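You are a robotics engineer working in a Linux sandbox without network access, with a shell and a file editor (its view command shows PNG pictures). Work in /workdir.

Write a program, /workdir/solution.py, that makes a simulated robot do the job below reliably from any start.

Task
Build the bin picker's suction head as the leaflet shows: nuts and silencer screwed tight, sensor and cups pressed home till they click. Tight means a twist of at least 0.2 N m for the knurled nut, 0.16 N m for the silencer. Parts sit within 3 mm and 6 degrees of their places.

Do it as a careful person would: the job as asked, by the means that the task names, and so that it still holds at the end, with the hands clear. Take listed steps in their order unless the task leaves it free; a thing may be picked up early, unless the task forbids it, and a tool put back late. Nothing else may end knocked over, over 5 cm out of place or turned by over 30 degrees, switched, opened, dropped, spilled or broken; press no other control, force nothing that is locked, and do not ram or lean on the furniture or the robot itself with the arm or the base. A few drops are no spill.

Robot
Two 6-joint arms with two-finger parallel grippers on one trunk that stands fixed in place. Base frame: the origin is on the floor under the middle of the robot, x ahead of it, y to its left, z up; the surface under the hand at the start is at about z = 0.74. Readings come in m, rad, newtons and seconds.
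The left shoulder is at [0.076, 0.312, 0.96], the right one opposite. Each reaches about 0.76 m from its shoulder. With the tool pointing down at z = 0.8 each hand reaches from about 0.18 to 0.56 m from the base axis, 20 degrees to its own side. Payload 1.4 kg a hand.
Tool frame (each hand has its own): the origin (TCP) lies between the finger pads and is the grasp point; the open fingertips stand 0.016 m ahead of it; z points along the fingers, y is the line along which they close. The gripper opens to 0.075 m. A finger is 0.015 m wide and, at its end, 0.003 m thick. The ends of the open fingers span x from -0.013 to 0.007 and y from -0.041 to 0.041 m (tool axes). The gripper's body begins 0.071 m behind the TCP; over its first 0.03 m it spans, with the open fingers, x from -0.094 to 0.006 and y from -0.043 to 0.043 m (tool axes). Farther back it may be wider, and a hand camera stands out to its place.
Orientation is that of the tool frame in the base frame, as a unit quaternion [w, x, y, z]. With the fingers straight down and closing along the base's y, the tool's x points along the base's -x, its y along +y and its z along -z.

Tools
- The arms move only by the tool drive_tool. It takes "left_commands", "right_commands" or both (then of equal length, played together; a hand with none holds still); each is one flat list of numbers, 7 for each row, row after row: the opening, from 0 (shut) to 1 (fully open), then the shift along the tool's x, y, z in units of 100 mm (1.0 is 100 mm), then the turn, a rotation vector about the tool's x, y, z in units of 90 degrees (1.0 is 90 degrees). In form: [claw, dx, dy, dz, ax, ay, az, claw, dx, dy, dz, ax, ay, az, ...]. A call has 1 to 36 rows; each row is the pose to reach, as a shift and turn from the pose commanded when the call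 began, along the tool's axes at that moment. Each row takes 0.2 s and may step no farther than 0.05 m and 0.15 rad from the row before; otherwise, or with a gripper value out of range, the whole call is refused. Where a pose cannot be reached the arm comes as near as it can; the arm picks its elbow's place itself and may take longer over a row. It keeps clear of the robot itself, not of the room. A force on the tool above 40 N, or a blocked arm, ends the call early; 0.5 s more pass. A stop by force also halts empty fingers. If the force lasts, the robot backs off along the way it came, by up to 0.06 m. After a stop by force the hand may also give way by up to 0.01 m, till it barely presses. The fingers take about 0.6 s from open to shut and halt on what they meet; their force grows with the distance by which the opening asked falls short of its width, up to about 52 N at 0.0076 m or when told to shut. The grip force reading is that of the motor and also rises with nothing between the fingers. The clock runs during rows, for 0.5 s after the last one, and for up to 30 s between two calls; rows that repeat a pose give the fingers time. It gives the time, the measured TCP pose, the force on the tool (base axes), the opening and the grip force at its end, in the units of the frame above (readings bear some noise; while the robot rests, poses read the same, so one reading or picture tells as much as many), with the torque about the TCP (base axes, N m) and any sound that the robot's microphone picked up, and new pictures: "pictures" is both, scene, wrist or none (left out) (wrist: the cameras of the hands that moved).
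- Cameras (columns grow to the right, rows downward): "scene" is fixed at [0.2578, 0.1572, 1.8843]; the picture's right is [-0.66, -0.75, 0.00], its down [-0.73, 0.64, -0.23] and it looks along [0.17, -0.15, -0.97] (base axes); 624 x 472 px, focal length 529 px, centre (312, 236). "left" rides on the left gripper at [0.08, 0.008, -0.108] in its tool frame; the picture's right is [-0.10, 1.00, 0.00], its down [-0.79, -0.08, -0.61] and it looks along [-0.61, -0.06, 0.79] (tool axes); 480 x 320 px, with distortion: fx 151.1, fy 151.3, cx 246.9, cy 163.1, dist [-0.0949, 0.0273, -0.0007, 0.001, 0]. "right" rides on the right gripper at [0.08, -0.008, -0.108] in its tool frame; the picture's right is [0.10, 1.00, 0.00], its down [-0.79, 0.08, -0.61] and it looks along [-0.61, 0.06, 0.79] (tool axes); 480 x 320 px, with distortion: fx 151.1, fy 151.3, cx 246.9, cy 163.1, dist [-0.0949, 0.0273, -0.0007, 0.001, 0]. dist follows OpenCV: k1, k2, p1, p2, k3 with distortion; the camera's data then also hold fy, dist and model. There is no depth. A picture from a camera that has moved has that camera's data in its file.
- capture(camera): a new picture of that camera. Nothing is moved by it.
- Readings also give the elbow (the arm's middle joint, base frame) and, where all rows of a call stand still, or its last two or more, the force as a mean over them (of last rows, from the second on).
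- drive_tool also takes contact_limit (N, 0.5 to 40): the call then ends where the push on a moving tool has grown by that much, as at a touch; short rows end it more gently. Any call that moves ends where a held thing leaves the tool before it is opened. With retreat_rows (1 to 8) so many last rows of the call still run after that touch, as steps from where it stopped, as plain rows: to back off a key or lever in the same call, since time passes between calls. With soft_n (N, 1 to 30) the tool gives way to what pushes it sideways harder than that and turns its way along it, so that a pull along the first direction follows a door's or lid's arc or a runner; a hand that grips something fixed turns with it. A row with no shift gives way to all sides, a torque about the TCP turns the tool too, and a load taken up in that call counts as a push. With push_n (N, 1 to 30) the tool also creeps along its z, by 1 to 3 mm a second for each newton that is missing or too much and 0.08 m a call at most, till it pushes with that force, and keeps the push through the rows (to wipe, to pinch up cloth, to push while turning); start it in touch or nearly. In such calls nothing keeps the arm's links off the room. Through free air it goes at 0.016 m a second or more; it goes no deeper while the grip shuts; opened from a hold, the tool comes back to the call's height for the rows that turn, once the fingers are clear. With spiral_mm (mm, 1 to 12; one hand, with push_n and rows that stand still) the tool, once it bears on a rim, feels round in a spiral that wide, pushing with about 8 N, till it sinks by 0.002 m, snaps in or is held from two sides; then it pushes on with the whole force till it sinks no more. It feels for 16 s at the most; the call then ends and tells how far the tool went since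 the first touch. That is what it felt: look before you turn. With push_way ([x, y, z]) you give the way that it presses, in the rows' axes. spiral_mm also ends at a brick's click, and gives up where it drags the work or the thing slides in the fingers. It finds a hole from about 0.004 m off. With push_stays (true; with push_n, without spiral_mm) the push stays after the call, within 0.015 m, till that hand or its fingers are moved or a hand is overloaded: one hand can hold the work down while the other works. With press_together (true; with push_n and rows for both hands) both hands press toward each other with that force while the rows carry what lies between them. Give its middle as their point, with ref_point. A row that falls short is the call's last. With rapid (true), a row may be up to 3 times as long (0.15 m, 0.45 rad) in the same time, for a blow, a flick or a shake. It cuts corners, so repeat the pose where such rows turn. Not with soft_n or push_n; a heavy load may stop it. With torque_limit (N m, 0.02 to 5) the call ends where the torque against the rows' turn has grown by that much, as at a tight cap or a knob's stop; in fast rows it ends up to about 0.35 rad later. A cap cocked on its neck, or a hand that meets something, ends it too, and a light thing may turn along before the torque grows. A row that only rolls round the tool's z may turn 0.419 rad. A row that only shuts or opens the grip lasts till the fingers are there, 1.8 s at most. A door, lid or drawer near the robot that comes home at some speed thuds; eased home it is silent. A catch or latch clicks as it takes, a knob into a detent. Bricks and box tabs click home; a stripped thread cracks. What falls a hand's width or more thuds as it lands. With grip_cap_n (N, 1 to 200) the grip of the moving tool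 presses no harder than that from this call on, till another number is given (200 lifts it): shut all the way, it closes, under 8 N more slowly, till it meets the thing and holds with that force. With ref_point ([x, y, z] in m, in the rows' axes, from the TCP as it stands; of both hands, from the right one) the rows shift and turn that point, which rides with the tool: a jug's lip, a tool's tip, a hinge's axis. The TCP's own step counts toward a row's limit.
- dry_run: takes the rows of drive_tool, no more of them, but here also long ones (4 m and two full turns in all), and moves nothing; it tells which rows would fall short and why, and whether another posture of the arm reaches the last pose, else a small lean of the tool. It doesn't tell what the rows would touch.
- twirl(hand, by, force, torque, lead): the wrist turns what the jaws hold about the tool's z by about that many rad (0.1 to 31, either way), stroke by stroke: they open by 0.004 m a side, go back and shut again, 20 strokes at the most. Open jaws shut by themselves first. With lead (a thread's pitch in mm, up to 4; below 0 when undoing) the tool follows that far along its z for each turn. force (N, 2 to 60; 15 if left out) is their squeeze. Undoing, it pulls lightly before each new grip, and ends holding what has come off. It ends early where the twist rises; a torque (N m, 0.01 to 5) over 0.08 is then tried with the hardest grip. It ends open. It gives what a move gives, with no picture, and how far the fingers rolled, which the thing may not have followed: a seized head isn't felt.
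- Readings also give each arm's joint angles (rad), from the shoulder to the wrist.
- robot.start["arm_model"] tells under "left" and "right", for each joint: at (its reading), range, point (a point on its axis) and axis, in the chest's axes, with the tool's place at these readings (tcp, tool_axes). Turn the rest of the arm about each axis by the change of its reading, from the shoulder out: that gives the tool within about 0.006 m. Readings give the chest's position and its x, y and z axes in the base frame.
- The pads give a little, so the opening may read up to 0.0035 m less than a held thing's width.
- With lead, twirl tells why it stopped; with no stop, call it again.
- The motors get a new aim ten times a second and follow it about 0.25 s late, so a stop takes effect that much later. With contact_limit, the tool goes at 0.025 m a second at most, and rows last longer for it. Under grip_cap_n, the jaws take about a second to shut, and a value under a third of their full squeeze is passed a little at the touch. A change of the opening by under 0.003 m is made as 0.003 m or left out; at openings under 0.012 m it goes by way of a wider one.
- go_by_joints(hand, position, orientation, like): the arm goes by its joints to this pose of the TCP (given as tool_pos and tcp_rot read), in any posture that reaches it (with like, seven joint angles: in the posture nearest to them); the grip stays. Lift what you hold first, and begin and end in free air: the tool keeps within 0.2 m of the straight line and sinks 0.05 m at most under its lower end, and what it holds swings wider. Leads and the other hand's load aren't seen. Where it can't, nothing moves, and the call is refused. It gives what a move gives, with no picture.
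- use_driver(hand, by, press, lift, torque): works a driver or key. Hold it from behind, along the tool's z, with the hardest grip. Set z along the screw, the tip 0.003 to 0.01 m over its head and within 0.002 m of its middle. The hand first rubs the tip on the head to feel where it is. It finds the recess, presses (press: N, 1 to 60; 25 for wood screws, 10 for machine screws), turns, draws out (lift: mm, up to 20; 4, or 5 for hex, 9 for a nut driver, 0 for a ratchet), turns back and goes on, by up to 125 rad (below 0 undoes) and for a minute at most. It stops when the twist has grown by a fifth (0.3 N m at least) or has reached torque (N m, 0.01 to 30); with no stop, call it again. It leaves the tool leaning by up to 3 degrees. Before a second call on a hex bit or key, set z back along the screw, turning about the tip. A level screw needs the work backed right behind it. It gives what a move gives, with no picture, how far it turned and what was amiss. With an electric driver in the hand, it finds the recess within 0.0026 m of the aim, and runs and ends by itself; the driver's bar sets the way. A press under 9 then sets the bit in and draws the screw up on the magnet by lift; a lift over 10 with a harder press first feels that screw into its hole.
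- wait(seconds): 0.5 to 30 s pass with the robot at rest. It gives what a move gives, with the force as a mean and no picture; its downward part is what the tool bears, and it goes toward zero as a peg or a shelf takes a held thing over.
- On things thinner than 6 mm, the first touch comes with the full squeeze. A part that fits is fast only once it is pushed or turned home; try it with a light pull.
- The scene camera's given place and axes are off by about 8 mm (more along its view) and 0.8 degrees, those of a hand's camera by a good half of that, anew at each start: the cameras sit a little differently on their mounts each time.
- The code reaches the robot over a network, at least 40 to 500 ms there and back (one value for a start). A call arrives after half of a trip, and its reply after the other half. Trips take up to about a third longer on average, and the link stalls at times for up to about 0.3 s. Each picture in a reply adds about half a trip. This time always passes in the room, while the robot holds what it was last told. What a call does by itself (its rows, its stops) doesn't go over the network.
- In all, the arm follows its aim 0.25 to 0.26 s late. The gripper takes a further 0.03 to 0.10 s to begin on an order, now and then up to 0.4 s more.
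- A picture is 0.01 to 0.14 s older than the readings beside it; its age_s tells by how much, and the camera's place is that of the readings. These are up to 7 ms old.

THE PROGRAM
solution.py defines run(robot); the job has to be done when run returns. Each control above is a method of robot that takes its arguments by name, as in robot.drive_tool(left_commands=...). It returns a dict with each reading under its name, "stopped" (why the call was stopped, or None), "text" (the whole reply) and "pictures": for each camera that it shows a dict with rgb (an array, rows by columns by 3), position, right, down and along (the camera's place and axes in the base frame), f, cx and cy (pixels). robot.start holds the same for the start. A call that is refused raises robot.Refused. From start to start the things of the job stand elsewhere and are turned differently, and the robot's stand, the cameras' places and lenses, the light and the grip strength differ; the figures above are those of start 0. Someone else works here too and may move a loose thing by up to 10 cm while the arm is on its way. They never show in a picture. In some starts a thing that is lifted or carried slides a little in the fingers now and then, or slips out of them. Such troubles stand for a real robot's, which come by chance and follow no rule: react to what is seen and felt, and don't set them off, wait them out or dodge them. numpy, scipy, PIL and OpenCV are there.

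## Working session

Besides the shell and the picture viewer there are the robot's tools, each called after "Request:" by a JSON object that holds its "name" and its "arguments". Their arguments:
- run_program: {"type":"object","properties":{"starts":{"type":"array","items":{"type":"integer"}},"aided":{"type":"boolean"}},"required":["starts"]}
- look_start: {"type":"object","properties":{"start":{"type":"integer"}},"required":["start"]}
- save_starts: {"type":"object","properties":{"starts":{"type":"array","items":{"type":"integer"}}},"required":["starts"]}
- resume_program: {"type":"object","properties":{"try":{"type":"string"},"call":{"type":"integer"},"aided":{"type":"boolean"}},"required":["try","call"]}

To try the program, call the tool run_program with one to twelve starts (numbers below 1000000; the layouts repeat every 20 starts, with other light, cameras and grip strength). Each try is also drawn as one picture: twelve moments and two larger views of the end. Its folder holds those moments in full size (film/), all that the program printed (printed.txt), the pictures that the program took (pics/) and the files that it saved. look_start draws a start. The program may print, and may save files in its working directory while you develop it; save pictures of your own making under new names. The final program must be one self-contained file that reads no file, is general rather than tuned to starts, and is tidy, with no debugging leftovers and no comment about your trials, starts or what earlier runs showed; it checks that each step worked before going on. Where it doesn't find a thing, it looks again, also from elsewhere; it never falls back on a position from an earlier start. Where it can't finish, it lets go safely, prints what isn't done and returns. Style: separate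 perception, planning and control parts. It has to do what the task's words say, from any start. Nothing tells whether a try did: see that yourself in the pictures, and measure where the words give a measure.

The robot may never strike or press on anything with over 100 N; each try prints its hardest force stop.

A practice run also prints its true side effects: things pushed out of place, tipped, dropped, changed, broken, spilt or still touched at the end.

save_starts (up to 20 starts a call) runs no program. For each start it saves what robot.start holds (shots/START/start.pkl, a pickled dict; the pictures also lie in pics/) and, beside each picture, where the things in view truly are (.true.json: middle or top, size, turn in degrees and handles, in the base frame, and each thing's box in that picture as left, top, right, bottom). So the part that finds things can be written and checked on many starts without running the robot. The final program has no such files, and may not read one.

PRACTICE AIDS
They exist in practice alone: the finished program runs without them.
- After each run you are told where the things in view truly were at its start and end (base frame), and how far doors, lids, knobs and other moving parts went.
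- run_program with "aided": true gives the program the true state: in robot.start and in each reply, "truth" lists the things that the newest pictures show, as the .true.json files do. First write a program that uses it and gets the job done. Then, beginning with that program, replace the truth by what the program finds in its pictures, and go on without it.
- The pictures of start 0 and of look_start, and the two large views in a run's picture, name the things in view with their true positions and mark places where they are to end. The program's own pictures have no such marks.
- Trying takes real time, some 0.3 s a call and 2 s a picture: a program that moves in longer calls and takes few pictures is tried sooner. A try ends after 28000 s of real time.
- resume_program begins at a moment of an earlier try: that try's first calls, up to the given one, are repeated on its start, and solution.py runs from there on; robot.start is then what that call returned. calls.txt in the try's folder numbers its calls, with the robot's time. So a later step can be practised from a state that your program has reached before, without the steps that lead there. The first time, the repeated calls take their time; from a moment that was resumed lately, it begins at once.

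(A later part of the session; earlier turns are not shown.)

```bash
cd /workdir; cat src/g_job.py
```

```text
# ======================================================================================
# The job
# ======================================================================================

class Part:
    """How a kind of thing is held and fitted.

    The jaws pinch it at a height over its foot, where it has a width, with a squeeze under which it may give.
    Its foot meets the hole or pin at the height mouth on the manifold, is led in by depth and ends at the
    height seat. A screwed thing is tight at the twist (N m).
    """

    def __init__(self, pinch, width, squeeze, weight, mouth, depth, seat, finish, twist=0.0, give=0.0):
        self.pinch, self.width, self.squeeze, self.weight, self.give = pinch, width, squeeze, weight, give
        self.mouth, self.depth, self.seat, self.finish, self.twist = mouth, depth, seat, finish, twist

    def fills(self, opening):
        return -4.2 - self.give < opening - self.width < 1.8


PARTS = {
    'nozzle': Part(36, 13, 200, 0.3, PORT_TOP, 6, DECK - 16, 'drop'),
    'filter': Part(24, 18, 25, 0.0, DECK, 5, DECK - 16, 'drop'),
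    'gasket': Part(-1, 19, 200, 0.5, STUD_TOP, 19, DECK, 'drop'),
    'plate': Part(22.5, 49, 200, 2.5, STUD_TOP, 26, DECK + 4, 'drop'),
    'nut': Part(13, 28, 200, 0.2, STUD_TOP, 2, DECK + 20, 'screw', 0.2),
    'silencer': Part(31, 32, 200, 0.2, PORT_TOP, 1.2, DECK, 'screw', 0.16),
    'sensor': Part(40, 18, 200, 0.3, DECK, 5, DECK - 16, 'press'),
    'small cup': Part(32, 27, 25, 0.0, DECK + 34, 5, DECK + 24, 'press', give=11),
    'large cup': Part(32, 36, 25, 0.0, DECK + 34, 5, DECK + 24, 'press', give=14),
}
PITCH = 1.25
LEAFLET = [('nozzle', PORT), *[('filter', y) for y in POCKETS[::-1]], ('gasket', 0), ('plate', 0),
           *[('nut', y) for y in STUDS[::-1]], ('silencer', PORT), ('sensor', SOCKET),
           ('small cup', -20), ('small cup', 20), ('large cup', -60), ('large cup', 60)]
# Where a thing is tried in turn, along the hand's heading and across it, from where its hole should be.
PECKS = ((0, 0), (0, 0), (1.3, 0), (-1.3, 0), (2.6, 0), (-2.6, 0), (0.6, 1.1), (-0.6, -1.1), (-0.6, 1.1), (0.6, -1.1),
         (3.9, 0), (-3.9, 0), (2, 1.1), (-2, -1.1), (-2, 1.1), (2, -1.1))
# Places to look from with the left hand (the right one mirrors them): x, y, and heading, lean and roll in degrees.
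STATIONS = ((435, 100, -20, 18), (450, 320, 0, 18))
MORE_STATIONS = ((685, 210, -8, 40, 75), (545, 160, -25, 30), (340, 140, -20, 0), (400, 440, 20, 15))


class Way:
    """A plan for one hand to move a thing: its cost, the grasp, and the lean and headings at the far end."""

    def __init__(self, hand, cost, grasp, lean=None, headings=None):
        self.hand, self.cost, self.grasp, self.lean, self.headings = hand, cost, grasp, lean, headings

    @property
    def heading(self):
        return None if self.headings is None else np.mean(self.headings)


class Job:
    EASY = 9.0      # the cost up to which a plan is taken without weighing others
    HARD = 120.0    # the cost beyond which it is not tried

    def __init__(self, robot):
        self.robot = robot
        self.hands = [Hand(robot, 'left'), Hand(robot, 'right')]
        self.bench = Bench()
        self.to_do = list(LEAFLET)

    def on_manifold(self, y, z):
        return self.bench.one('manifold').T @ pose((0, y, z))

    def other_hand(self, hand):
        return self.hands[hand is self.hands[0]]

    def hand_near(self, place):
        return min(self.hands, key=lambda hand: norm(hand.arm.base - place))

    # ---- moving ----------------------------------------------------------------------

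    def station(self, hand, x, y, heading, lean, roll=0):
        side = np.sign(hand.arm.base[1])
        axes = tool_axes(side * heading * DEG, lean * DEG) @ rot(UP * side * roll * DEG)
        return within_reach(hand.arm, pose((x, side * y, TABLE + 210), axes))

    def park(self, hand):
        goal = self.station(hand, 340, 420, 10, 15)
        if norm(hand.true[:3, 3] - goal[:3, 3]) > 50:
            self.move(hand, goal, picture=False)

    def move(self, hand, goal, opening=None, picture=True):
        """Up, over the things and down to the goal."""
        points = hand_points(opening or hand.width, hand.load, hand.grip)
        start = within_reach(hand.arm, shifted(hand.true, UP * 16 * (hand.true[2, 3] < TABLE + 150)), 0.03)
        way = route(hand.arm, start, goal, points, self.bench.others(hand.load))
        legs = [Leg(T, opening=opening, step=25 if hand.load else 45) for T in way[:-1]]
        hand.travel([Leg(start, step=8), *legs, Leg(goal, opening=opening, step=20, rest=1)], picture)

    def go(self, hand, goal, opening=None):
        self.park(self.other_hand(hand))
        self.move(hand, goal, opening)

    def settle(self, hand, goal, look, within, tries):
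        """Moves to the goal (a function, as looks refine it) till the camera shows the hand there."""
        for _ in range(tries):
            hand.travel([Leg(goal(), step=6, rest=1)], picture=True)
            look()
            off = difference(hand.true, goal())
            if norm(off[:2]) < within[0] and abs(off[2]) < within[1] and norm(off[3:]) < 1.2 * DEG:
                return

    # ---- looking ---------------------------------------------------------------------

    def survey(self):
        """Calibrates both hand cameras and maps the bench."""
        views, pictures = {}, {}
        for hand in self.hands:
            self.move(hand, self.station(hand, 340, 420, 10, 15), Hand.FULL)
            hand.gain = table_gain([hand.view((0,) * 6)])
            pictures[hand] = [hand.picture]
            hand.mount = fit_mount(pictures[hand], hand.mount, hand.width, hand.gain)
        for stations in (STATIONS, MORE_STATIONS):
            for hand in self.hands:
                for station in stations:
                    self.go(hand, self.station(hand, *station))
                    views[hand.view((8, 8, 8, 0.05, 0.05, 0.05))] = hand
                    pictures[hand].append(hand.picture)
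                hand.mount = fit_mount(pictures[hand], hand.mount, hand.width, hand.gain)
            placed = self.bench.survey(list(views))
            if self.bench.mapped():
                break
        else:
            raise Trouble('the manifold, the rack and the tray are not all to be seen')
        for view in placed:
            views[view].seen_at(view)
        self.search()

    def search(self, place=None):
        """Looks from one station after another, first over the place, till nothing is missing."""
        stations = [(hand, self.station(hand, *station)) for station in (*MORE_STATIONS[:1], *STATIONS, *MORE_STATIONS[1:])
                    for hand in self.hands]
        if place is not None:
            hand = self.hand_near(place)
            heading = hand.arm.bearing(place)
            over = pose(np.r_[place[:2], TABLE + 170] - rot(UP * heading)[:, 0] * 40, tool_axes(heading, 20 * DEG))
            stations = [(hand, within_reach(hand.arm, over))] + sorted(stations, key=lambda pair: norm(pair[1][:3, 3] - place))
        views = []
        for hand, T in stations:
            if not self.bench.missing():
                return
            self.go(hand, T, Hand.FULL)
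            if self.bench.look(hand):
                views = views[-2:] + [self.bench.last_view]
                self.bench.seek(views)
        if self.bench.missing():
            raise Trouble(f"the {' and the '.join(self.bench.missing())} cannot be found")

    def lose(self, thing, why):
        self.bench.things.remove(thing)
        raise Lost(f'the {thing.kind} {why}', thing.place)

    def sight(self, hand, thing, doubt):
        """Locates a standing thing afresh. Returns how well it showed; one that is hidden is taken on trust."""
        if self.bench.hides(hand, thing):
            return float(bool(self.bench.look(hand)))
        floor = thing.place[2]
        shown = self.bench.look(hand, {thing: (doubt, doubt, 0.8, 0, 0, doubt * (0.006 * thing.long + 0.06 * thing.lying))}).get(thing, 0)
        thing.T = shifted(thing.T, UP * (floor - thing.place[2]))
        return shown

    def look_with_load(self, hand):
        """Locates the hand, and its load, which may have slid in the fingers."""
        self.bench.look(hand)
        doubt = (2, 0.3, 2, 0.02, 0.04, 0.02) if hand.load.long else (0.2, 0.2, 1.5, 0, 0.005, 0)
        shown, grip = self.bench.inspect_load(hand, doubt)
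        for slide in (3, 6, 9, -3) if shown < 0.8 else ():
            other = self.bench.inspect_load(hand, doubt, slide)
            if other[0] > shown + 0.05:
                shown, grip = other
        if shown < 0.3:
            other = self.bench.inspect_load(hand, (3, 0.5, 6, 0.02, 0.15, 0.02), reaches=(12, 8, 5, 3, 2, 1.5))
            if other[0] > 0.65:
                shown, grip = other
        if shown > 0.3:
            hand.grip = grip
            hand.put(hand.true)
        return shown

    # ---- choosing a way --------------------------------------------------------------

    def plan_way(self, hand, thing, foot, screwed=False):
        part, obstacles = PARTS[thing.kind], self.bench.others(thing)
        if thing.long:
            obstacles = [other for other in obstacles if other.kind != 'filter']
            return Way(hand, *plan_long_transfer(hand.arm, thing, foot, UP * part.pinch, part.width + 16, obstacles))
        source, target = thing.place + UP * part.pinch, foot[:3, 3] + UP * part.pinch
        if screwed:
            return Way(hand, *plan_screwing(hand.arm, source, target, part.width + 13, obstacles))
        return Way(hand, *plan_transfer(hand.arm, source, target, (part.width + 13, part.width + 8), obstacles))

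    def best_way(self, thing, foot, screwed=False):
        return min((self.plan_way(hand, thing, foot, screwed) for hand in self.hands), key=lambda way: way.cost)

    def free_spot(self, thing):
        """A clear place on the table that both hands reach."""
        def cost(spot):
            crowding = sum(max(90 - span_to(other, spot), 0) for other in self.bench.others(thing))
            return norm(spot[:2] - (400, 0)) + 4 * crowding
        return pose(min((np.array([x, y, TABLE]) for x in range(340, 470, 15) for y in range(-150, 151, 15)), key=cost))

    # ---- taking and leaving ----------------------------------------------------------

    def approach(self, way, thing):
        """Brings the open jaws round the thing."""
        if way.cost > self.HARD:
            raise Trouble(f'the {thing.kind} is out of reach')
        hand, relative = way.hand, inverse(thing.T) @ way.grasp
        self.go(hand, shifted(way.grasp, UP * 30), PARTS[thing.kind].width + (16 if thing.long else 13))
        if (thing.long or self.sight(hand, thing, 1.2) < 0.5) and self.sight(hand, thing, 4) < 0.3:
            self.lose(thing, 'is not where it was')
        self.settle(hand, lambda: thing.T @ relative, lambda: self.sight(hand, thing, 0.6), (1.7, 1.8), 4)

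    def pick(self, way, thing):
        hand, part = way.hand, PARTS[thing.kind]
        self.approach(way, thing)
        hand.follow([Leg(opening=0, rest=3)], picture=True, grip_cap_n=part.squeeze)
        self.sight(hand, thing, 2 if thing.long else 0.5)
        if not part.fills(hand.width):
            if self.bench.hides(hand, thing):
                self.lose(thing, 'is not between the jaws')
            raise Trouble(f'the jaws closed to {hand.width:.0f} mm on the {thing.kind}')
        grip = inverse(hand.true) @ thing.T
        pinch = carry(grip, (0, 0, part.pinch))
        hand.hold(thing, twisted(grip, np.r_[0, -pinch[1], 0, np.cross(grip[:3, 2], grip[:3, 2] * [1, 0, 1])], pinch), part.weight)
        thing.rest = thing.T

    def holding_at(self, hand, foot, heading=None):
        """The tool's pose that puts the load's foot at a pose; a round load may be turned to the heading."""
        T = foot @ inverse(hand.grip)
        return T if heading is None else turned(T, wrap(heading - yaw_of(T)), foot[:3, 3])

    def release(self, hand, room):
        """Eases off, opens the jaws and lifts the hand clear."""
        width = max(hand.width, PARTS[hand.load.kind].width - 1.5) if hand.load else hand.width
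        hand.let_go()
        hand.follow([Leg(hand.true, step=15, rest=1), Leg(opening=width + room, rest=2),
                     Leg(shifted(hand.true, UP * 28), step=10, rest=1)], picture=True)

    def set_down(self, hand, foot, heading):
        thing = hand.load
        self.go(hand, self.holding_at(hand, shifted(foot, UP * 20), heading))
        self.look_with_load(hand)
        self.settle(hand, lambda: self.holding_at(hand, shifted(foot, UP * 6), heading), lambda: self.look_with_load(hand), (3, 3), 2)
        hand.follow([Leg(self.holding_at(hand, foot, heading), -UP, step=2.5, rest=1)])
        self.leave_at(hand, foot, 16 if thing.long else 20)

    def leave_at(self, hand, foot, room):
        thing = hand.load
        thing.T = foot
        self.release(hand, room)
        if self.sight(hand, thing, 4) < 0.3:
            self.lose(thing, 'does not stand where it was set down')

    def tip_over(self, thing):
        """Takes a nut that is not upright with the hand leaning forward and sets it down leaning back: a quarter turn."""
        part, obstacles = PARTS[thing.kind], self.bench.others(thing)
        source, opening = thing.place + UP * (13.8 if thing.lying else 9.5), part.width + 13
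        headings = ([(yaw_of(thing.T), 0), (yaw_of(thing.T) + np.pi, 12)] if thing.lying
                    else [(heading, -np.cos(heading)) for heading in np.arange(-120, 121, 10) * DEG])
        way = min((Way(hand, *plan_tipping_grasp(hand.arm, source, headings, opening, obstacles)) for hand in self.hands),
                  key=lambda way: way.cost)
        hand, spot = way.hand, plan_tipping_spot(way.hand.arm, source, opening, obstacles)
        self.pick(way, thing)
        foot_ahead = thing.T[:3, 0] @ hand.true[:3, 2] > 0
        stance, height = ('lying nut', 13.8) if not thing.lying else ('nut', 9.6) if foot_ahead else ('upturned nut', 9.0)
        place, heading = spot[:3, 3] + UP * height, yaw_of(spot)
        sweep = [pinching(place + UP * 30, heading, lean) for lean in np.linspace(LEAN_FORWARD, LEAN_BACK, 7)]
        self.go(hand, sweep[0])
        self.bench.look(hand)
        hand.travel([*(Leg(T) for T in sweep[1:]), Leg(pinching(place + UP * 10, heading, LEAN_BACK), step=6, rest=1)], picture=True)
        self.bench.look(hand)
        hand.follow([Leg(pinching(place, heading, LEAN_BACK), -2 * UP, step=2.5, rest=1)], picture=True)
        self.bench.look(hand)
        thing.lay(stance, spot)
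        self.release(hand, 14)
        hand.travel([*(Leg(T) for T in sweep[::-1]), Leg(rest=1)], picture=True)
        self.sight(hand, thing, 4)

    def draw_out(self, thing, heading, foot):
        """Reaches over the manifold, looking on the way down, and slides the thing along the table to the foot."""
        def plan():
            return Way(hand, *plan_reach_over(hand.arm, thing.place + UP * part.pinch, heading, opening, self.bench.others(thing)))

        def above(height):
            return within_reach(hand.arm, shifted(plan().grasp, UP * height), 0.08)

        hand, part = self.hand_near(thing.place), PARTS[thing.kind]
        opening = part.width + 13
        self.go(hand, above(95), opening)
        self.bench.look(hand)
        self.settle(hand, lambda: above(65), lambda: self.bench.look(hand), (4, 4), 2)
        self.pick(plan(), thing)
        hand.follow([Leg(shifted(hand.true, foot[:3, 3] + UP - thing.place), step=5, rest=1)], picture=True)
        self.bench.look(hand)
        self.leave_at(hand, pose(np.r_[thing.place[:2], TABLE]), 10)

    def clear_behind(self):
        """Brings out what stands behind the manifold, before more parts on it bar the way."""
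        manifold = self.bench.one('manifold').T
        across = manifold if manifold[0, 0] > 0 else turned(manifold, np.pi, manifold[:3, 3])
        for thing in [thing for thing in self.bench.things if not (thing.long or thing.fitted)]:
            x, y, _ = carry(inverse(across), thing.place)
            if x > 25 and abs(y) < 192:
                spot = self.free_spot(thing)
                way = self.best_way(thing, spot)
                if way.cost < self.EASY:
                    self.pick(way, thing)
                    self.set_down(way.hand, spot, way.heading)
                elif x < 75:
                    self.draw_out(thing, yaw_of(across), across @ pose((x, np.copysign(205, y), 0)))

    def fetch(self, thing, foot, screwed):
        """Takes the thing with a hand that can bring it to the foot; the other hand may first move it nearer."""
        way = self.best_way(thing, foot, screwed)
        if way.cost > self.EASY and not thing.long:
            spot = self.free_spot(thing)
            first, start = self.best_way(thing, spot), thing.T
            thing.T = spot
            second, thing.T = self.best_way(thing, foot, screwed), start
            if max(first.cost, second.cost) < way.cost - 3:
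                self.pick(first, thing)
                self.set_down(first.hand, spot, first.heading)
                way = self.best_way(thing, foot, screwed)
        self.pick(way, thing)
        return way

    # ---- fitting ---------------------------------------------------------------------

    def enter(self, hand, mouth, heading, wanted):
        """Brings the load's foot depth below the mouth (a pose) of its hole or pin, pecking till it finds it."""
        def at(height):
            return self.holding_at(hand, shifted(mouth, UP * height + aside), heading)

        def sunk():
            self.look_with_load(hand)
            return mouth[2, 3] - hand.load.place[2]

        aside, push = np.zeros(3), -UP * (2 if hand.load.long else 2.5)
        self.go(hand, at(20))
        self.look_with_load(hand)
        for along, across in PECKS:
            aside = rot(UP * yaw_of(hand.true)) @ (along, across, 0)
            self.settle(hand, lambda: at(6), lambda: self.look_with_load(hand), (1.05, 4), 4)
            hand.follow([Leg(at(-1), step=2.5), Leg(at(-2), push, step=4, rest=1)], picture=True)
            reached, depth = sunk(), min(wanted, 10)
            if min(1.2, depth / 2) < reached < depth - 1:
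                hand.follow([Leg(at(-depth), push, step=4, rest=1)], picture=True)
                reached = sunk()
            if reached > min(depth - 1, 7):
                return
            hand.follow([Leg(shifted(hand.true, UP * 14), step=6)])
        raise Trouble(f'the {hand.load.kind} does not go in')

    def lower(self, hand, mouth, depth):
        """Lowers a long load along its pins, no farther than leaves the fingers room to open."""
        def at(depth):
            return self.holding_at(hand, shifted(mouth, -UP * depth))

        points, others = np.r_[gripper_points(hand.width), gripper_points(hand.width + 14)], self.bench.others(hand.load)
        while gaps(carry(at(depth), points), near(others, mouth[:3, 3], 100)).min() < 3.5:
            depth -= 0.5
        self.settle(hand, lambda: at(depth), lambda: self.look_with_load(hand), (4, 1.8), 3)

    def press_home(self, hand, seat, heading):
        """Gives the held thing short pushes, each firmer than the last, till it clicks."""
        clicks, T = hand.clicks, self.holding_at(hand, seat, heading)
        push = 0.15 * rot(UP * yaw_of(T))[:, 0] - UP
        for force in (20, 23, 26, 29):
            ease_off = Leg(T, 2 * push, step=25, rest=1)
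            try:
                hand.follow([Leg(T, 3 * push, step=8), Leg(T, force * push, step=25, rest=1), ease_off], picture=True)
            except Stopped:
                hand.follow([ease_off], picture=True)
            self.bench.look(hand)
            if hand.clicks > clicks:
                return
        raise Trouble(f'the {hand.load.kind} does not click home')

    def start_thread(self, way, seat):
        """Gives the held thing, which stands on its thread, a first turn, from which on it counts as fitted."""
        hand, thing = way.hand, way.hand.load
        place = np.r_[seat[:2, 3], carry(hand.true, PINCH)[2]]
        hand.follow(turning(place, way.lean, way.heading, way.headings[1], -UP * 2.5), picture=True, grip_cap_n=35)
        self.bench.look(hand)
        hand.let_go()
        thing.T, thing.fitted = pose(np.r_[seat[:2, 3], thing.place[2]]), True

    def screw_down(self, way, thing, seat):
        """Turns the thing between the jaws stroke by stroke till it is tight."""
        hand, part, (first, last) = way.hand, PARTS[thing.kind], way.headings
        place = seat[:3, 3] + UP * (part.pinch + 1)

        def go_back(heading, look):
            hand.follow([Leg(hand.true), Leg(opening=part.width + 11, rest=1),
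                         *turning(place, way.lean, yaw_of(hand.true), heading)], picture=look)
            if look:
                self.bench.look(hand, {thing: (0, 0, 3, 0, 0, 0)})

        drags = []
        for stroke in range(45):
            go_back(first, stroke % 4 == 0)
            # Fingers that turn on round a seated thing roll off it, so near the seat they turn in pieces.
            pieces = 1 if thing.place[2] > seat[2, 3] + 2.2 else int(np.ceil((first - last) / (15 * DEG)))
            headings, legs = np.linspace(first, last, pieces + 1), [Leg(opening=0, rest=3)]
            for start, end in zip(headings, headings[1:]):
                hand.follow(legs + turning(place, way.lean, start, end, -UP * 2 * (stroke < 5)), grip_cap_n=35)
                if not part.fills(hand.width):
                    self.lose(thing, 'has come off its thread')
                thing.T = shifted(thing.T, -UP * min(PITCH * (start - end) / (2 * np.pi), thing.place[2] - seat[2, 3]))
                legs, drags = [], drags + [hand.moment[2]]
                drag = max(np.median(drags), 0) if len(drags) > 2 else 0.05
                if hand.moment[2] > drag + 0.12:
                    go_back(way.heading + 20 * DEG, True)
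                    if self.tighten(way, place, drag, part):
                        return
                    break
        raise Trouble(f'the {thing.kind} does not get tight')

    def tighten(self, way, place, drag, part):
        """Turns on in small steps with the hardest grip. Returns whether the twist beyond the drag is enough."""
        hand, wanted, twists, headings = way.hand, part.twist, [], way.heading + np.arange(20, -21, -4) * DEG
        hand.follow([Leg(opening=0, rest=3)], grip_cap_n=200)
        for start, end in zip(headings, headings[1:]):
            hand.follow(turning(place, way.lean, start, end))
            twists.append(hand.moment[2] - drag)
            if twists[-1] > wanted + 0.15 or (len(twists) > 2 and min(twists[-3:]) > wanted + 0.05):
                return part.fills(hand.width)
        return False

    def check_seat(self, hand, thing, seat):
        """Makes sure from the picture that the thing which the hand has just left sits at its seat."""
        doubt = (0.6, 0.6, 3, 0.01, 0.01, 0.005) if thing.long else (0.4, 0.4, 3, 0, 0, 0)
        shown = []
        for rise in (0, 35):
            if rise:
                hand.follow([Leg(within_reach(hand.arm, shifted(hand.true, UP * rise)), step=20, rest=1)], picture=True)
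            thing.T = seat
            shown.append(self.bench.look(hand, {thing: doubt}).get(thing, 0) > 0.4)
            if shown[-1] and thing.place[2] < seat[2, 3] + 2.2:
                thing.T, thing.fitted = pose(np.r_[thing.place[:2], seat[2, 3]], rot(UP * yaw_of(thing.T))), True
                return
        if all(shown) and PARTS[thing.kind].finish != 'press':
            raise Trouble(f'the {thing.kind} stands too high')
        if not thing.fitted:
            self.lose(thing, 'does not sit in its place')
        thing.T = seat

    def choose(self, kind, y):
        """The thing for a place: the one that is there already, else the one that lies on the same side."""
        there = near(self.bench.all(kind), self.on_manifold(y, DECK)[:3, 3], 8)
        places = sorted(place for other, place in self.to_do if other == kind)
        loose = sorted((thing for thing in self.bench.all(kind) if not thing.fitted), key=lambda thing: thing.place[1])
        return there[0] if there else loose[places.index(y)]

    def fit_part(self, kind, y):
        part, thing = PARTS[kind], self.choose(kind, y)
        seat, mouth = self.on_manifold(y, part.seat), self.on_manifold(y, part.mouth)
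        if thing.fitted and part.finish != 'screw':
            return
        if thing.fitted:
            way = self.best_way(thing, seat, True)
            self.approach(way, thing)
        else:
            way = self.fetch(thing, shifted(mouth, -UP * (part.depth + 1)) if part.finish == 'drop' else seat, part.finish == 'screw')
            self.enter(way.hand, mouth, way.heading, part.depth)
        hand, clicks = way.hand, way.hand.clicks
        if thing.long:
            self.lower(hand, mouth, part.depth)
        elif part.finish == 'press':
            self.press_home(hand, seat, way.heading)
            thing.fitted = True
        elif part.finish == 'screw':
            if not thing.fitted:
                self.start_thread(way, seat)
            self.screw_down(way, thing, seat)
        self.release(hand, 14 if thing.long else 10)
        if part.finish == 'press' and hand.clicks <= clicks:
            self.lose(thing, 'has popped off again')
        self.check_seat(hand, thing, seat)

    # ---- the whole -------------------------------------------------------------------

    def free(self, hand):
        """Sets down what the hand holds. Returns the place over which it has let a thing slip, if it has."""
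        thing = hand.load
        if hand.emptied:
            self.bench.things.remove(thing)
            hand.let_go()
            return thing.place
        if thing and not thing.fitted:
            hand.travel([Leg(within_reach(hand.arm, shifted(hand.true, UP * 25), 0.03), step=6, rest=1)])
            self.set_down(hand, thing.rest if thing.long else self.free_spot(thing), None if thing.long else yaw_of(hand.true))
        elif thing or hand.opening == 0:
            self.release(hand, 12)
        return None

    def recover(self, place=None):
        """Frees the hands and finds again what has gone astray."""
        for hand in self.hands:
            slipped = self.free(hand)
            place = place if slipped is None else slipped
        self.search(place)

    def build(self):
        setbacks, place = 0, None
        while self.to_do:
            try:
                if not self.bench.mapped():
                    self.survey()
                elif setbacks:
                    self.recover(place)
                self.clear_behind()
                self.fit_part(*self.to_do[0])
                self.to_do.pop(0)
                setbacks = 0
            except (Trouble, self.robot.Refused) as trouble:
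                setbacks, place = setbacks + 1, getattr(trouble, 'place', None)
                if setbacks > 5:
                    raise
                print(f'Trying again, as {trouble}.')

    def withdraw(self):
        """Lets go of whatever is still held and takes the hands clear."""
        for hand in self.hands:
            for step in (self.free, self.free, self.park, self.park):
                try:
                    step(hand)
                except (Trouble, self.robot.Refused) as trouble:
                    print(f'While withdrawing, {trouble}.')


def run(robot):
    job = Job(robot)
    try:
        job.build()
    except Exception as error:
        print(f'Stopped, as {error}.')
    job.withdraw()
    if job.to_do:
        print('Not done:', ', '.join(f'{kind} at {y} mm along the manifold' for kind, y in job.to_do))
    else:
        print('The suction head is built.')
```

```bash
cd /workdir; cat src/d_bench.py; cat src/b_models.py
```

```text
# ======================================================================================
# Perception: what is known of the bench
# ======================================================================================

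# How many of each kind there are and how high over the table they are kept, in the order in which they are sought.
KIT = {'manifold': (1, 0), 'gasket': (1, 14), 'plate': (1, 14), 'large cup': (2, 6), 'small cup': (2, 6),
       'rack': (1, 0), 'tray': (1, 0), 'sensor': (1, 4), 'nozzle': (1, 4), 'filter': (4, 4),
       'silencer': (1, 0), 'nut': (2, 0)}
RACKED = ('sensor', 'nozzle', 'filter')
CUPS = ('large cup', 'small cup')


class Bench:
    def __init__(self):
        self.things, self.last_view = [], None

    def all(self, kind):
        return [thing for thing in self.things if thing.kind == kind]

    def one(self, kind):
        return self.all(kind)[0]

    def others(self, thing):
        return [other for other in self.things if other is not thing]

    def around(self, hand, radius=280):
        return [thing for thing in near(self.things, hand.true[:3, 3], radius) if thing is not hand.load]

    def missing(self):
        return [kind for kind, (count, _) in KIT.items() if len(self.all(kind)) < count]

    def mapped(self):
        return all(self.all(kind) for kind in FIXTURES)

    def fixture_near(self, place):
        return min((thing for thing in self.things if thing.kind in FIXTURES), key=lambda thing: span_to(thing, place))

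    # ---- finding ---------------------------------------------------------------------

    def survey(self, views):
        """Maps the bench afresh from views whose poses are only roughly known. Returns those that could be placed."""
        self.things = []
        if not self.find_manifold(views):
            return []
        for slack, kinds in ((0.08, ()), (0.2, ('gasket', 'plate')), (0.3, KIT)):
            qualities = [align(view, self.things, {}, (0.1, 0.2, 0))[0] for view in views]
            placed = [view for view, quality in zip(views, qualities) if quality > max(max(qualities) - slack, 0.4)]
            self.refine(placed)
            self.seek(placed, kinds)
        self.refine(placed)
        self.seek(placed)
        return placed

    def find_manifold(self, views):
        guesses = [(score, view, T) for view in views for score, T in Chart(view).guesses('manifold', TABLE, 1) if score > 0.4]
        if not guesses:
            return False
        best = yaw_of(max(guesses, key=lambda guess: guess[0])[2])
        place = np.median([T[:3, 3] for _, _, T in guesses], axis=0)
        yaw = best + np.median([wrap(2 * (yaw_of(T) - best)) / 2 for _, _, T in guesses])
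        ways = [Thing('manifold', pose(place, rot(UP * (yaw + turn)))) for turn in (0, np.pi)]
        qualities = [np.mean([align(view, [thing], {}, (0.1, 0.2))[0] for _, view, _ in guesses]) for thing in ways]
        if max(qualities) > 0.4:
            self.things.append(ways[int(np.argmax(qualities))])
        return bool(self.things)

    def refine(self, views):
        """Fits all cameras and things to all the views at once."""
        if views:
            fit(views, self.things, {thing: (20, 20, 0, 0, 0, 0.1 * thing.long) for thing in self.things}, (3, 2, 1.5, 1.5))

    def seek(self, views, kinds=KIT):
        """Adds the missing things that the views show."""
        kinds = [kind for kind in self.missing() if kind in kinds]
        bulky = [thing for thing in self.things if thing.kind in ('manifold', 'gasket', 'plate')]
        charts = [Chart(view, bulky) for view in views if kinds]
        for kind in kinds:
            for guesses in self.guesses(kind, charts):
                for thing in self.confirm(kind, guesses, views):
                    if kind in self.missing() and self.has_room(thing):
                        self.things.append(thing)
                if kind not in self.missing():
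                    break
        for cup in (thing for thing in self.things if thing.kind in CUPS and not thing.fitted):
            if any(span_to(tray, cup.place) > 30 for tray in self.all('tray')):
                cup.T = shifted(cup.T, UP * (TABLE - cup.place[2]))

    def guesses(self, kind, charts):
        """Lists of scores and poses: first for where such a thing is kept, then for the bare table."""
        count, floor = KIT[kind]
        if kind in RACKED:
            yield [(0.6, rack.T @ pose((0, y, floor))) for rack in self.all('rack') for y in RACK_SLOTS]
        for floor in [0] if kind in RACKED else [floor, 0] if kind in ('gasket', 'plate') else [floor]:
            found = [guess for chart in charts for guess in chart.guesses(kind, TABLE + floor, 2 + 3 * count)]
            yield sorted(found, key=lambda guess: -guess[0])

    def has_room(self, thing):
        half = HALF_LENGTHS.get(thing.kind, 0)
        inside = [(0, y, z) for y in np.arange(-half, half + 1, 8) for z in (10 if thing.kind in RACKED else 2, thing.height - 1)]
        return gaps(carry(thing.T, inside), near(self.things, thing.place, half + 40)).min() > 0.5

    def confirm(self, kind, guesses, views):
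        """The things whose colours and edges the views show at or near the guessed poses, the clearest first."""
        found, tried = [], []
        for score, T in guesses:
            thing, slotted = Thing(kind, T), kind in RACKED and T[2, 3] > TABLE + 2
            doubt, reaches = (((15, 15, 0, 0, 0, 0.05), (8, 5, 3, 2, 1.5)) if thing.long else
                              ((1, 1, 0, 0, 0, 0), (2, 1.5)) if slotted else ((6, 6, 0, 0, 0, 0), (4, 2.5, 1.5)))
            if self.has_room(thing) and all(norm(thing.place - place) > 5 + 10 * thing.long for place in tried):
                tried.append(thing.place)
                support = fit(views, [thing], {thing: doubt}, reaches, near(self.things, thing.place, 200), steady=True)
                tried.append(thing.place)
                shown = share(support[thing], 150 if thing.long else 35)
                if shown > 0.5 and (thing.long or shown + score > 1.05):
                    found.append((shown + score, thing))
        return [thing for _, thing in sorted(found, key=lambda pair: -pair[0])]

    # ---- tracking --------------------------------------------------------------------

    def look(self, hand, loose=None):
        """Finds from its newest picture where the hand is, measured from the nearest fixture.

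        The things in loose (with their doubts) are located afresh. Returns how well each thing showed,
        or nothing if the picture is not recognised.
        """
        loose = loose or {}
        anchor = self.fixture_near(next((thing.place for thing in loose), hand.true[:3, 3]))
        things = [thing for thing in self.things if thing is anchor or thing in loose or thing in self.around(hand)]
        doubts = {thing: (2, 2, 0, 0, 0, 0.01 * thing.long) for thing in things
                  if thing is not anchor and not (thing.fitted and anchor.kind == 'manifold')} | loose
        view = hand.view((4, 4, 4, 0.02, 0.02, 0.02))
        quality, support, found = align(view, things, doubts, (0, 0.05, 0.12))
        if quality < 0.56:
            return {}
        hand.seen_at(view)
        self.last_view = view
        for thing in loose:
            if share(support[thing]) > 0.4:
                thing.T = found[thing]
        return {thing: share(counts) for thing, counts in support.items()}

    def hides(self, hand, thing):
        """Whether other things keep the hand's camera from seeing this one."""
        return len(Edges(hand.view((0,) * 6), [thing], self.others(thing)).points) < 10

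    def inspect_load(self, hand, doubt, slide=0.0, reaches=(3, 2, 1.5)):
        """Finds from its newest picture how the load lies in the fingers. Returns how well it showed, and that.

        The doubt is along the hand's heading, along its jaws and upward, about a pose that has slid down by so much.
        """
        frame = inverse(pose(hand.true[:3, 3], rot(UP * yaw_of(hand.true))))
        load, *others = (Thing(thing.kind, frame @ thing.T, thing.stance) for thing in [hand.load, *self.around(hand)])
        load.T = shifted(load.T, -UP * slide)
        view = View(hand.picture, frame @ hand.true @ hand.mount, gain=hand.gain,
                    riders=[(gripper_solids(hand.width), inverse(hand.mount))])
        support = fit([view], [load], {load: doubt}, reaches, others, carry(inverse(hand.grip), PINCH))
        return share(support[load]), inverse(frame @ hand.true) @ load.T


# ======================================================================================
# Shapes of the things. A shape has bounding planes (if it is solid) and yields edges as seen
# from an eye: points, their tangents, outward directions, a tint and whether each one shows.
# A tint is the mix of red, green and blue that is higher inside the edge than outside it.
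# ======================================================================================

TINTS = dict(blue=(-1, 0, 1), red=(1, -1.4, 0), white=(0, 0, 1), green=(-1, 0.5, -0.2), yellow=(0, 1, -1),
             amber=(0.25, 0.4, -1), dark=(-1, 0, 0), brass=(0.4, -0.2, -1), hole=(-0.3, -0.5, -0.7),
             bright=(0.3, 0.4, 0.4), grey=(-1, 0, 1), rim=(1, -0.4, 0), pale=(0, 1, 0))


def circle(n):
    angle = (np.arange(n) + 0.5) * 2 * np.pi / n
    outward = np.c_[np.cos(angle), np.sin(angle), np.zeros(n)]
    return outward, np.cross(UP, outward)


def segment(a, b, outward, tint, n, shows=True):
    way = b - a
    return (a + np.outer((np.arange(n) + 0.5) / n, way), np.tile(way / norm(way), (n, 1)),
            np.tile(outward, (n, 1)), tint, np.full(n, shows))


class Block:
    def __init__(self, low, high, tint=None, crease=None, foot=True):
        self.low, self.high = np.array(low, float), np.array(high, float)
        self.tint, self.crease, self.foot = tint, crease, foot
        self.planes = np.r_[np.c_[np.eye(3), -self.high], np.c_[-np.eye(3), self.low]]
        self.top = self.high[2]

    def edges(self, eye):
        found, axes = [], np.eye(3)
        for a in range(3 if self.tint else 0):
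            b, c = (a + 1) % 3, (a + 2) % 3
            length = self.high[a] - self.low[a]
            for sb, sc in ((-1, -1), (-1, 1), (1, -1), (1, 1)):
                start = self.low.copy()
                start[b] = self.high[b] if sb > 0 else self.low[b]
                start[c] = self.high[c] if sc > 0 else self.low[c]
                faces = int((eye[b] - start[b]) * sb > 0) + int((eye[c] - start[c]) * sc > 0)
                upper = a != 2 and start[2] == self.top
                outward, n = sb * axes[b] + sc * axes[c], int(np.clip(length / 6, 2, 44))
                if faces == 1 and (upper or self.foot):
                    found.append(segment(start, start + length * axes[a], outward, self.tint, n))
                elif faces == 2 and upper and self.crease:
                    found.append(segment(start, start + length * axes[a], outward * [1, 1, -1], self.crease, n))
        return found


class Round:
    """An upright cylinder or cone."""

    def __init__(self, y, z0, z1, r0, r1=None, tint=None, foot=False, cap=True, n=20):
        self.centre = np.array([0.0, y, 0.0])
        self.z0, self.top, self.r0, self.r1 = z0, z1, r0, r0 if r1 is None else r1
        self.tint, self.foot, self.cap = tint, foot, cap
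        self.slope = (self.r0 - self.r1) / (z1 - z0)
        self.outward, self.tangent = circle(n)
        around = circle(16)[0][:, :2]
        sides = np.c_[around, np.full(16, self.slope), -around[:, 1] * y - 0.99 * r0 - self.slope * z0]
        self.planes = np.r_[sides / np.hypot(1, self.slope), [[0, 0, 1, -z1], [0, 0, -1, z0]]]

    def edges(self, eye):
        if not self.tint:
            return []
        eye, found = eye - self.centre, []
        for z, r, up, wanted in ((self.top, self.r1, 1, self.cap), (self.z0, self.r0, -1, self.foot)):
            if wanted:
                rim = self.outward * r + UP * z
                facing = ((eye - rim) * (self.outward + self.slope * UP)).sum(1) > 0
                found.append((rim + self.centre, self.tangent, self.outward + up * UP, self.tint,
                              facing != ((eye[2] - z) * up > 0)))
        graze = (self.r0 - self.slope * (eye[2] - self.z0)) / max(np.hypot(eye[0], eye[1]), 1e-6)
        for side in (-1, 1) if abs(graze) < 1 else ():
            angle = np.arctan2(eye[1], eye[0]) + side * np.arccos(graze)
            out = np.array([np.cos(angle), np.sin(angle), 0])
            found.append(segment(self.centre + out * self.r0 + UP * self.z0, self.centre + out * self.r1 + UP * self.top,
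                                 out, self.tint, int(np.clip((self.top - self.z0) / 2.5, 2, 8))))
        return found


class Ring:
    """A level circle on a face (tint inside, or outside if inward) or round a wall (tint away from wall's sign)."""
    planes = None

    def __init__(self, y, z, r, tint, inward=False, wall=0, n=20):
        self.outward, self.tangent = circle(n)
        self.points = self.outward * r + [0, y, z]
        self.tint, self.inward, self.wall = tint, inward, wall

    def edges(self, eye):
        sight = eye - self.points
        if self.wall:
            facing = (sight * self.outward).sum(1) > 0.25 * np.linalg.norm(sight[:, :2], axis=1)
            return [(self.points, self.tangent, np.tile(UP * self.wall, (len(sight), 1)), self.tint, facing)]
        return [(self.points, self.tangent, -self.outward if self.inward else self.outward, self.tint, sight[:, 2] > 0)]


class Line:
    planes = None

    def __init__(self, a, b, outward, tint, n):
        self.edge = segment(np.array(a, float), np.array(b, float), outward, tint, n)

    def edges(self, eye):
        return [self.edge]


class Laid:
    """An upright shape laid on its side, with its top toward x (way 1) or away from it (way -1).

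    Its axis lies at the height, and what was at the level middle lies over the origin.
    """

    def __init__(self, shape, way, middle, height):
        self.shape, self.top = shape, 2 * height
        self.T = pose((-way * middle, 0, height), rot([0, way * np.pi / 2, 0]))
        self.planes = None if shape.planes is None else shape.planes @ inverse(self.T)

    def edges(self, eye):
        R = self.T[:3, :3]
        return [(carry(self.T, points), tangent @ R.T, outward @ R.T, tint, shows)
                for points, tangent, outward, tint, shows in self.shape.edges(carry(inverse(self.T), eye))]


class Hull:
    def __init__(self, points):
        self.planes = np.unique(np.round(ConvexHull(np.array(points, float)).equations, 6), axis=0)

    def edges(self, eye):
        return []


# Every model has its origin at the middle of its foot and its long side along y.
DECK = 64.0
POCKETS = (-60, -20, 20, 60)
STUDS = (-104, 104)
STUD_TOP = DECK + 30
PORT, PORT_TOP = 160, DECK + 7.6
SOCKET = -160
RACK_SLOTS = (-105, -63, -21, 21, 63, 105)

MODELS = {
    'manifold': [Block((-26.6, -181.7, 34.4), (26.6, 181.7, DECK), 'blue'),
                 *[Ring(y, DECK, 9.3, 'hole') for y in POCKETS], Ring(SOCKET, DECK, 9.1, 'hole'),
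                 *[Round(y, DECK, STUD_TOP, 4) for y in STUDS],
                 Round(PORT, DECK, PORT_TOP, 10.7, tint='brass'), Ring(PORT, PORT_TOP, 6.7, 'dark'),
                 Block((-55, -81, 0), (55, 81, 5)), Round(0, 5, 34.4, 30), Block((-8, 181, 40), (8, 206, 57))],
    'rack': [Block((-25.7, -127.6, 0), (25.7, 127.6, 4), 'dark'),
             Block((-15.1, -120, 4), (15.1, 120, 11.9), 'dark', 'bright', foot=False)],
    'tray': [Block((-25.9, -115.1, 0), (25.9, 115.1, 5.1), 'dark')],
    'gasket': [Block((-28, -120, 0), (28, 120, 4), 'red'), *[Ring(y, 4, 10.3, 'rim', True, n=28) for y in POCKETS],
               *[Ring(y, 4, 4.5, 'rim', True, n=16) for y in STUDS]],
    'plate': [Block((-27.9, -120.2, 0), (27.9, 120.2, 16.2), 'white'), *[Ring(y, 16.2, 4.4, 'hole', n=12) for y in STUDS],
              *[Round(y, 19.2, 30, 4, tint='brass', n=8) for y in POCKETS],
              *[Round(y, 16.2, 19.2, 6, tint='brass', foot=True, n=12) for y in POCKETS]],
    'filter': [Round(0, 0, 3.6, 8.6, tint='hole', foot=True, cap=False), Ring(0, 3.6, 8.6, 'bright', wall=-1),
               Round(0, 3.6, 22.3, 8.8, tint='pale', cap=False), Ring(0, 22.3, 8.6, 'bright', wall=1),
               Round(0, 22.3, 26, 8.8, 7.8, tint='hole')],
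    'nozzle': [Round(0, 0, 40, 6.4, tint='brass', n=12), Ring(0, 40.5, 2.8, 'dark', n=10)],
    'sensor': [Round(0, 0, 37, 8.8), Round(0, 37, 44.3, 8.7, tint='yellow'), Ring(0, 37, 8.7, 'yellow', wall=-1),
               Ring(0, 44.4, 5.3, 'yellow', True, n=12)],
    'nut': [Round(0, 0, 4, 9), Round(0, 4, 15.3, 13.8, tint='grey', n=14), Ring(0, 15, 13.3, 'bright', wall=-1),
            Ring(0, 16.4, 8.9, 'brass'), Ring(0, 16.1, 4.2, 'dark', n=10)],
    'upturned nut': [Round(0, 0.7, 12, 13.8, tint='grey', n=14), Ring(0, 11.7, 13.3, 'bright', wall=-1),
                     Round(0, 12, 16, 9, tint='brass', foot=True, n=16), Ring(0, 16.1, 4.2, 'dark', n=10)],
    'lying nut': [*[Laid(shape, -1, 9.6, 13.8) for shape in (Round(0, 4, 15.3, 13.7, tint='grey', foot=True),
                                                             Ring(0, 16.2, 8.9, 'brass', n=16), Ring(0, 16.1, 4.2, 'dark', n=8))],
                  *[Laid(shape, 1, 6.4, 13.8) for shape in (Round(0, 12, 16, 9, tint='brass', n=16),
                                                            Ring(0, 12, 9, 'brass', wall=-1, n=16), Ring(0, 16.1, 4.2, 'dark', n=8))]],
    'silencer': [Round(0, 0, 33, 15.7, tint='hole', foot=True), Round(0, 33, 35.5, 15.7, 14.3, tint='hole'),
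                 Ring(0, 36, 10.9, 'rim')],
    'large cup': [Round(0, 0, 11, 8.8, tint='green', foot=True, cap=False), Round(0, 13, 33, 16),
                  Round(0, 33, 34, 18, tint='green', n=28)],
    'small cup': [Round(0, 0, 11, 8.8, tint='amber', foot=True, cap=False), Round(0, 13, 33, 12),
                  Round(0, 33, 34, 13.6, tint='amber', n=28)],
}


HALF_LENGTHS = {'manifold': 200, 'rack': 128, 'tray': 115, 'gasket': 120, 'plate': 120}
FIXTURES = ('manifold', 'rack', 'tray')
STANCES = {'nut': ('nut', 'upturned nut', 'lying nut')}     # how a thing that has dropped may come to rest


class Thing:
    def __init__(self, kind, T, stance=None, shapes=None):
        self.kind, self.T = kind, T
        self.stance = stance or kind    # the name of its model
        self.shapes = shapes or MODELS[self.stance]
        self.rest = T                   # where it was last taken from
        self.fitted = False             # it sits on the manifold

    def lay(self, stance, T):
        self.stance, self.shapes, self.T = stance, MODELS[stance], T

    @property
    def upright(self):
        return self.stance == self.kind

    @property
    def lying(self):
        return self.stance.startswith('lying')

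    @property
    def place(self):
        return self.T[:3, 3]

    @property
    def long(self):
        return self.kind in HALF_LENGTHS

    @property
    def height(self):
        return max(shape.top for shape in self.shapes if shape.planes is not None)


# The gripper in its tool frame. A finger's sections: z, back edge's x, thickness.
FINGER = ((16, -5, 3), (-4, -19, 5.6), (-16, -27, 8.4), (-30, -37, 15), (-46, -55, 21), (-66, -92, 23))
FINGER_FRONT = 7.0


def gripper_solids(width, margin=1.5):
    solids = [Block((-96, -47, -200), (8, 47, -60))]
    for side in (-1, 1):
        for sections in (FINGER[:3], FINGER[2:5], FINGER[4:]):
            solids.append(Hull([(x, side * (width / 2 + y), z + margin * (z > 0)) for z, back, thick in sections
                                for x in (back - margin, FINGER_FRONT + margin) for y in (-margin / 2, thick + margin)]))
    return solids


def finger_outline(width):
    """The fingers' edges as their own camera sees them."""
    lines = []
    for side in (-1, 1):
        outer = [(FINGER_FRONT, side * (width / 2 + y), z)
                 for y, z in ((2.52, 14), (3.95, 6), (5.61, -4), (8.37, -16), (14.73, -30))]
        inner = [(x, side * width / 2, z) for x, z in ((-4.58, 14.5), (-14.29, 4), (-24.66, -12), (-35.82, -30))]
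        lines += [Line(a, b, (0, side, 0), 'dark', 5) for a, b in zip(outer, outer[1:])]
        lines += [Line(a, b, (0, -side, 0), 'dark', 5) for a, b in zip(inner, inner[1:])]
        lines.append(Line((6, side * (width / 2 + 0.5), 16), (6, side * (width / 2 + 2), 16), UP, 'dark', 2))
    return lines


def gripper_points(width):
    """Points all over the fingers, the gripper's body and the camera, for clearance checks."""
    z, back, thick = np.array(FINGER[::-1], float).T
    points = []
    for level in (16, 13, 10, 6, 2, -3, -9, -16, -24, -33, -44, -55, -66):
        for x in np.linspace(np.interp(level, z, back), FINGER_FRONT, 4 if level > 0 else 7):
            points += [(x, side * (width / 2 + y), level) for side in (-1, 1) for y in (0, np.interp(level, z, thick))]
    points += [(x, y, level) for x in np.linspace(-94, 8, 8) for y in np.linspace(-45, 45, 7) for level in (-66, -100)]
    points += [(x, y, level) for x in (30, 50, 65, 80, 96) for y in (-24, -8, 8, 24) for level in (-96 - 10 * (x < 60), -125)]
    return np.array(points, float)
```

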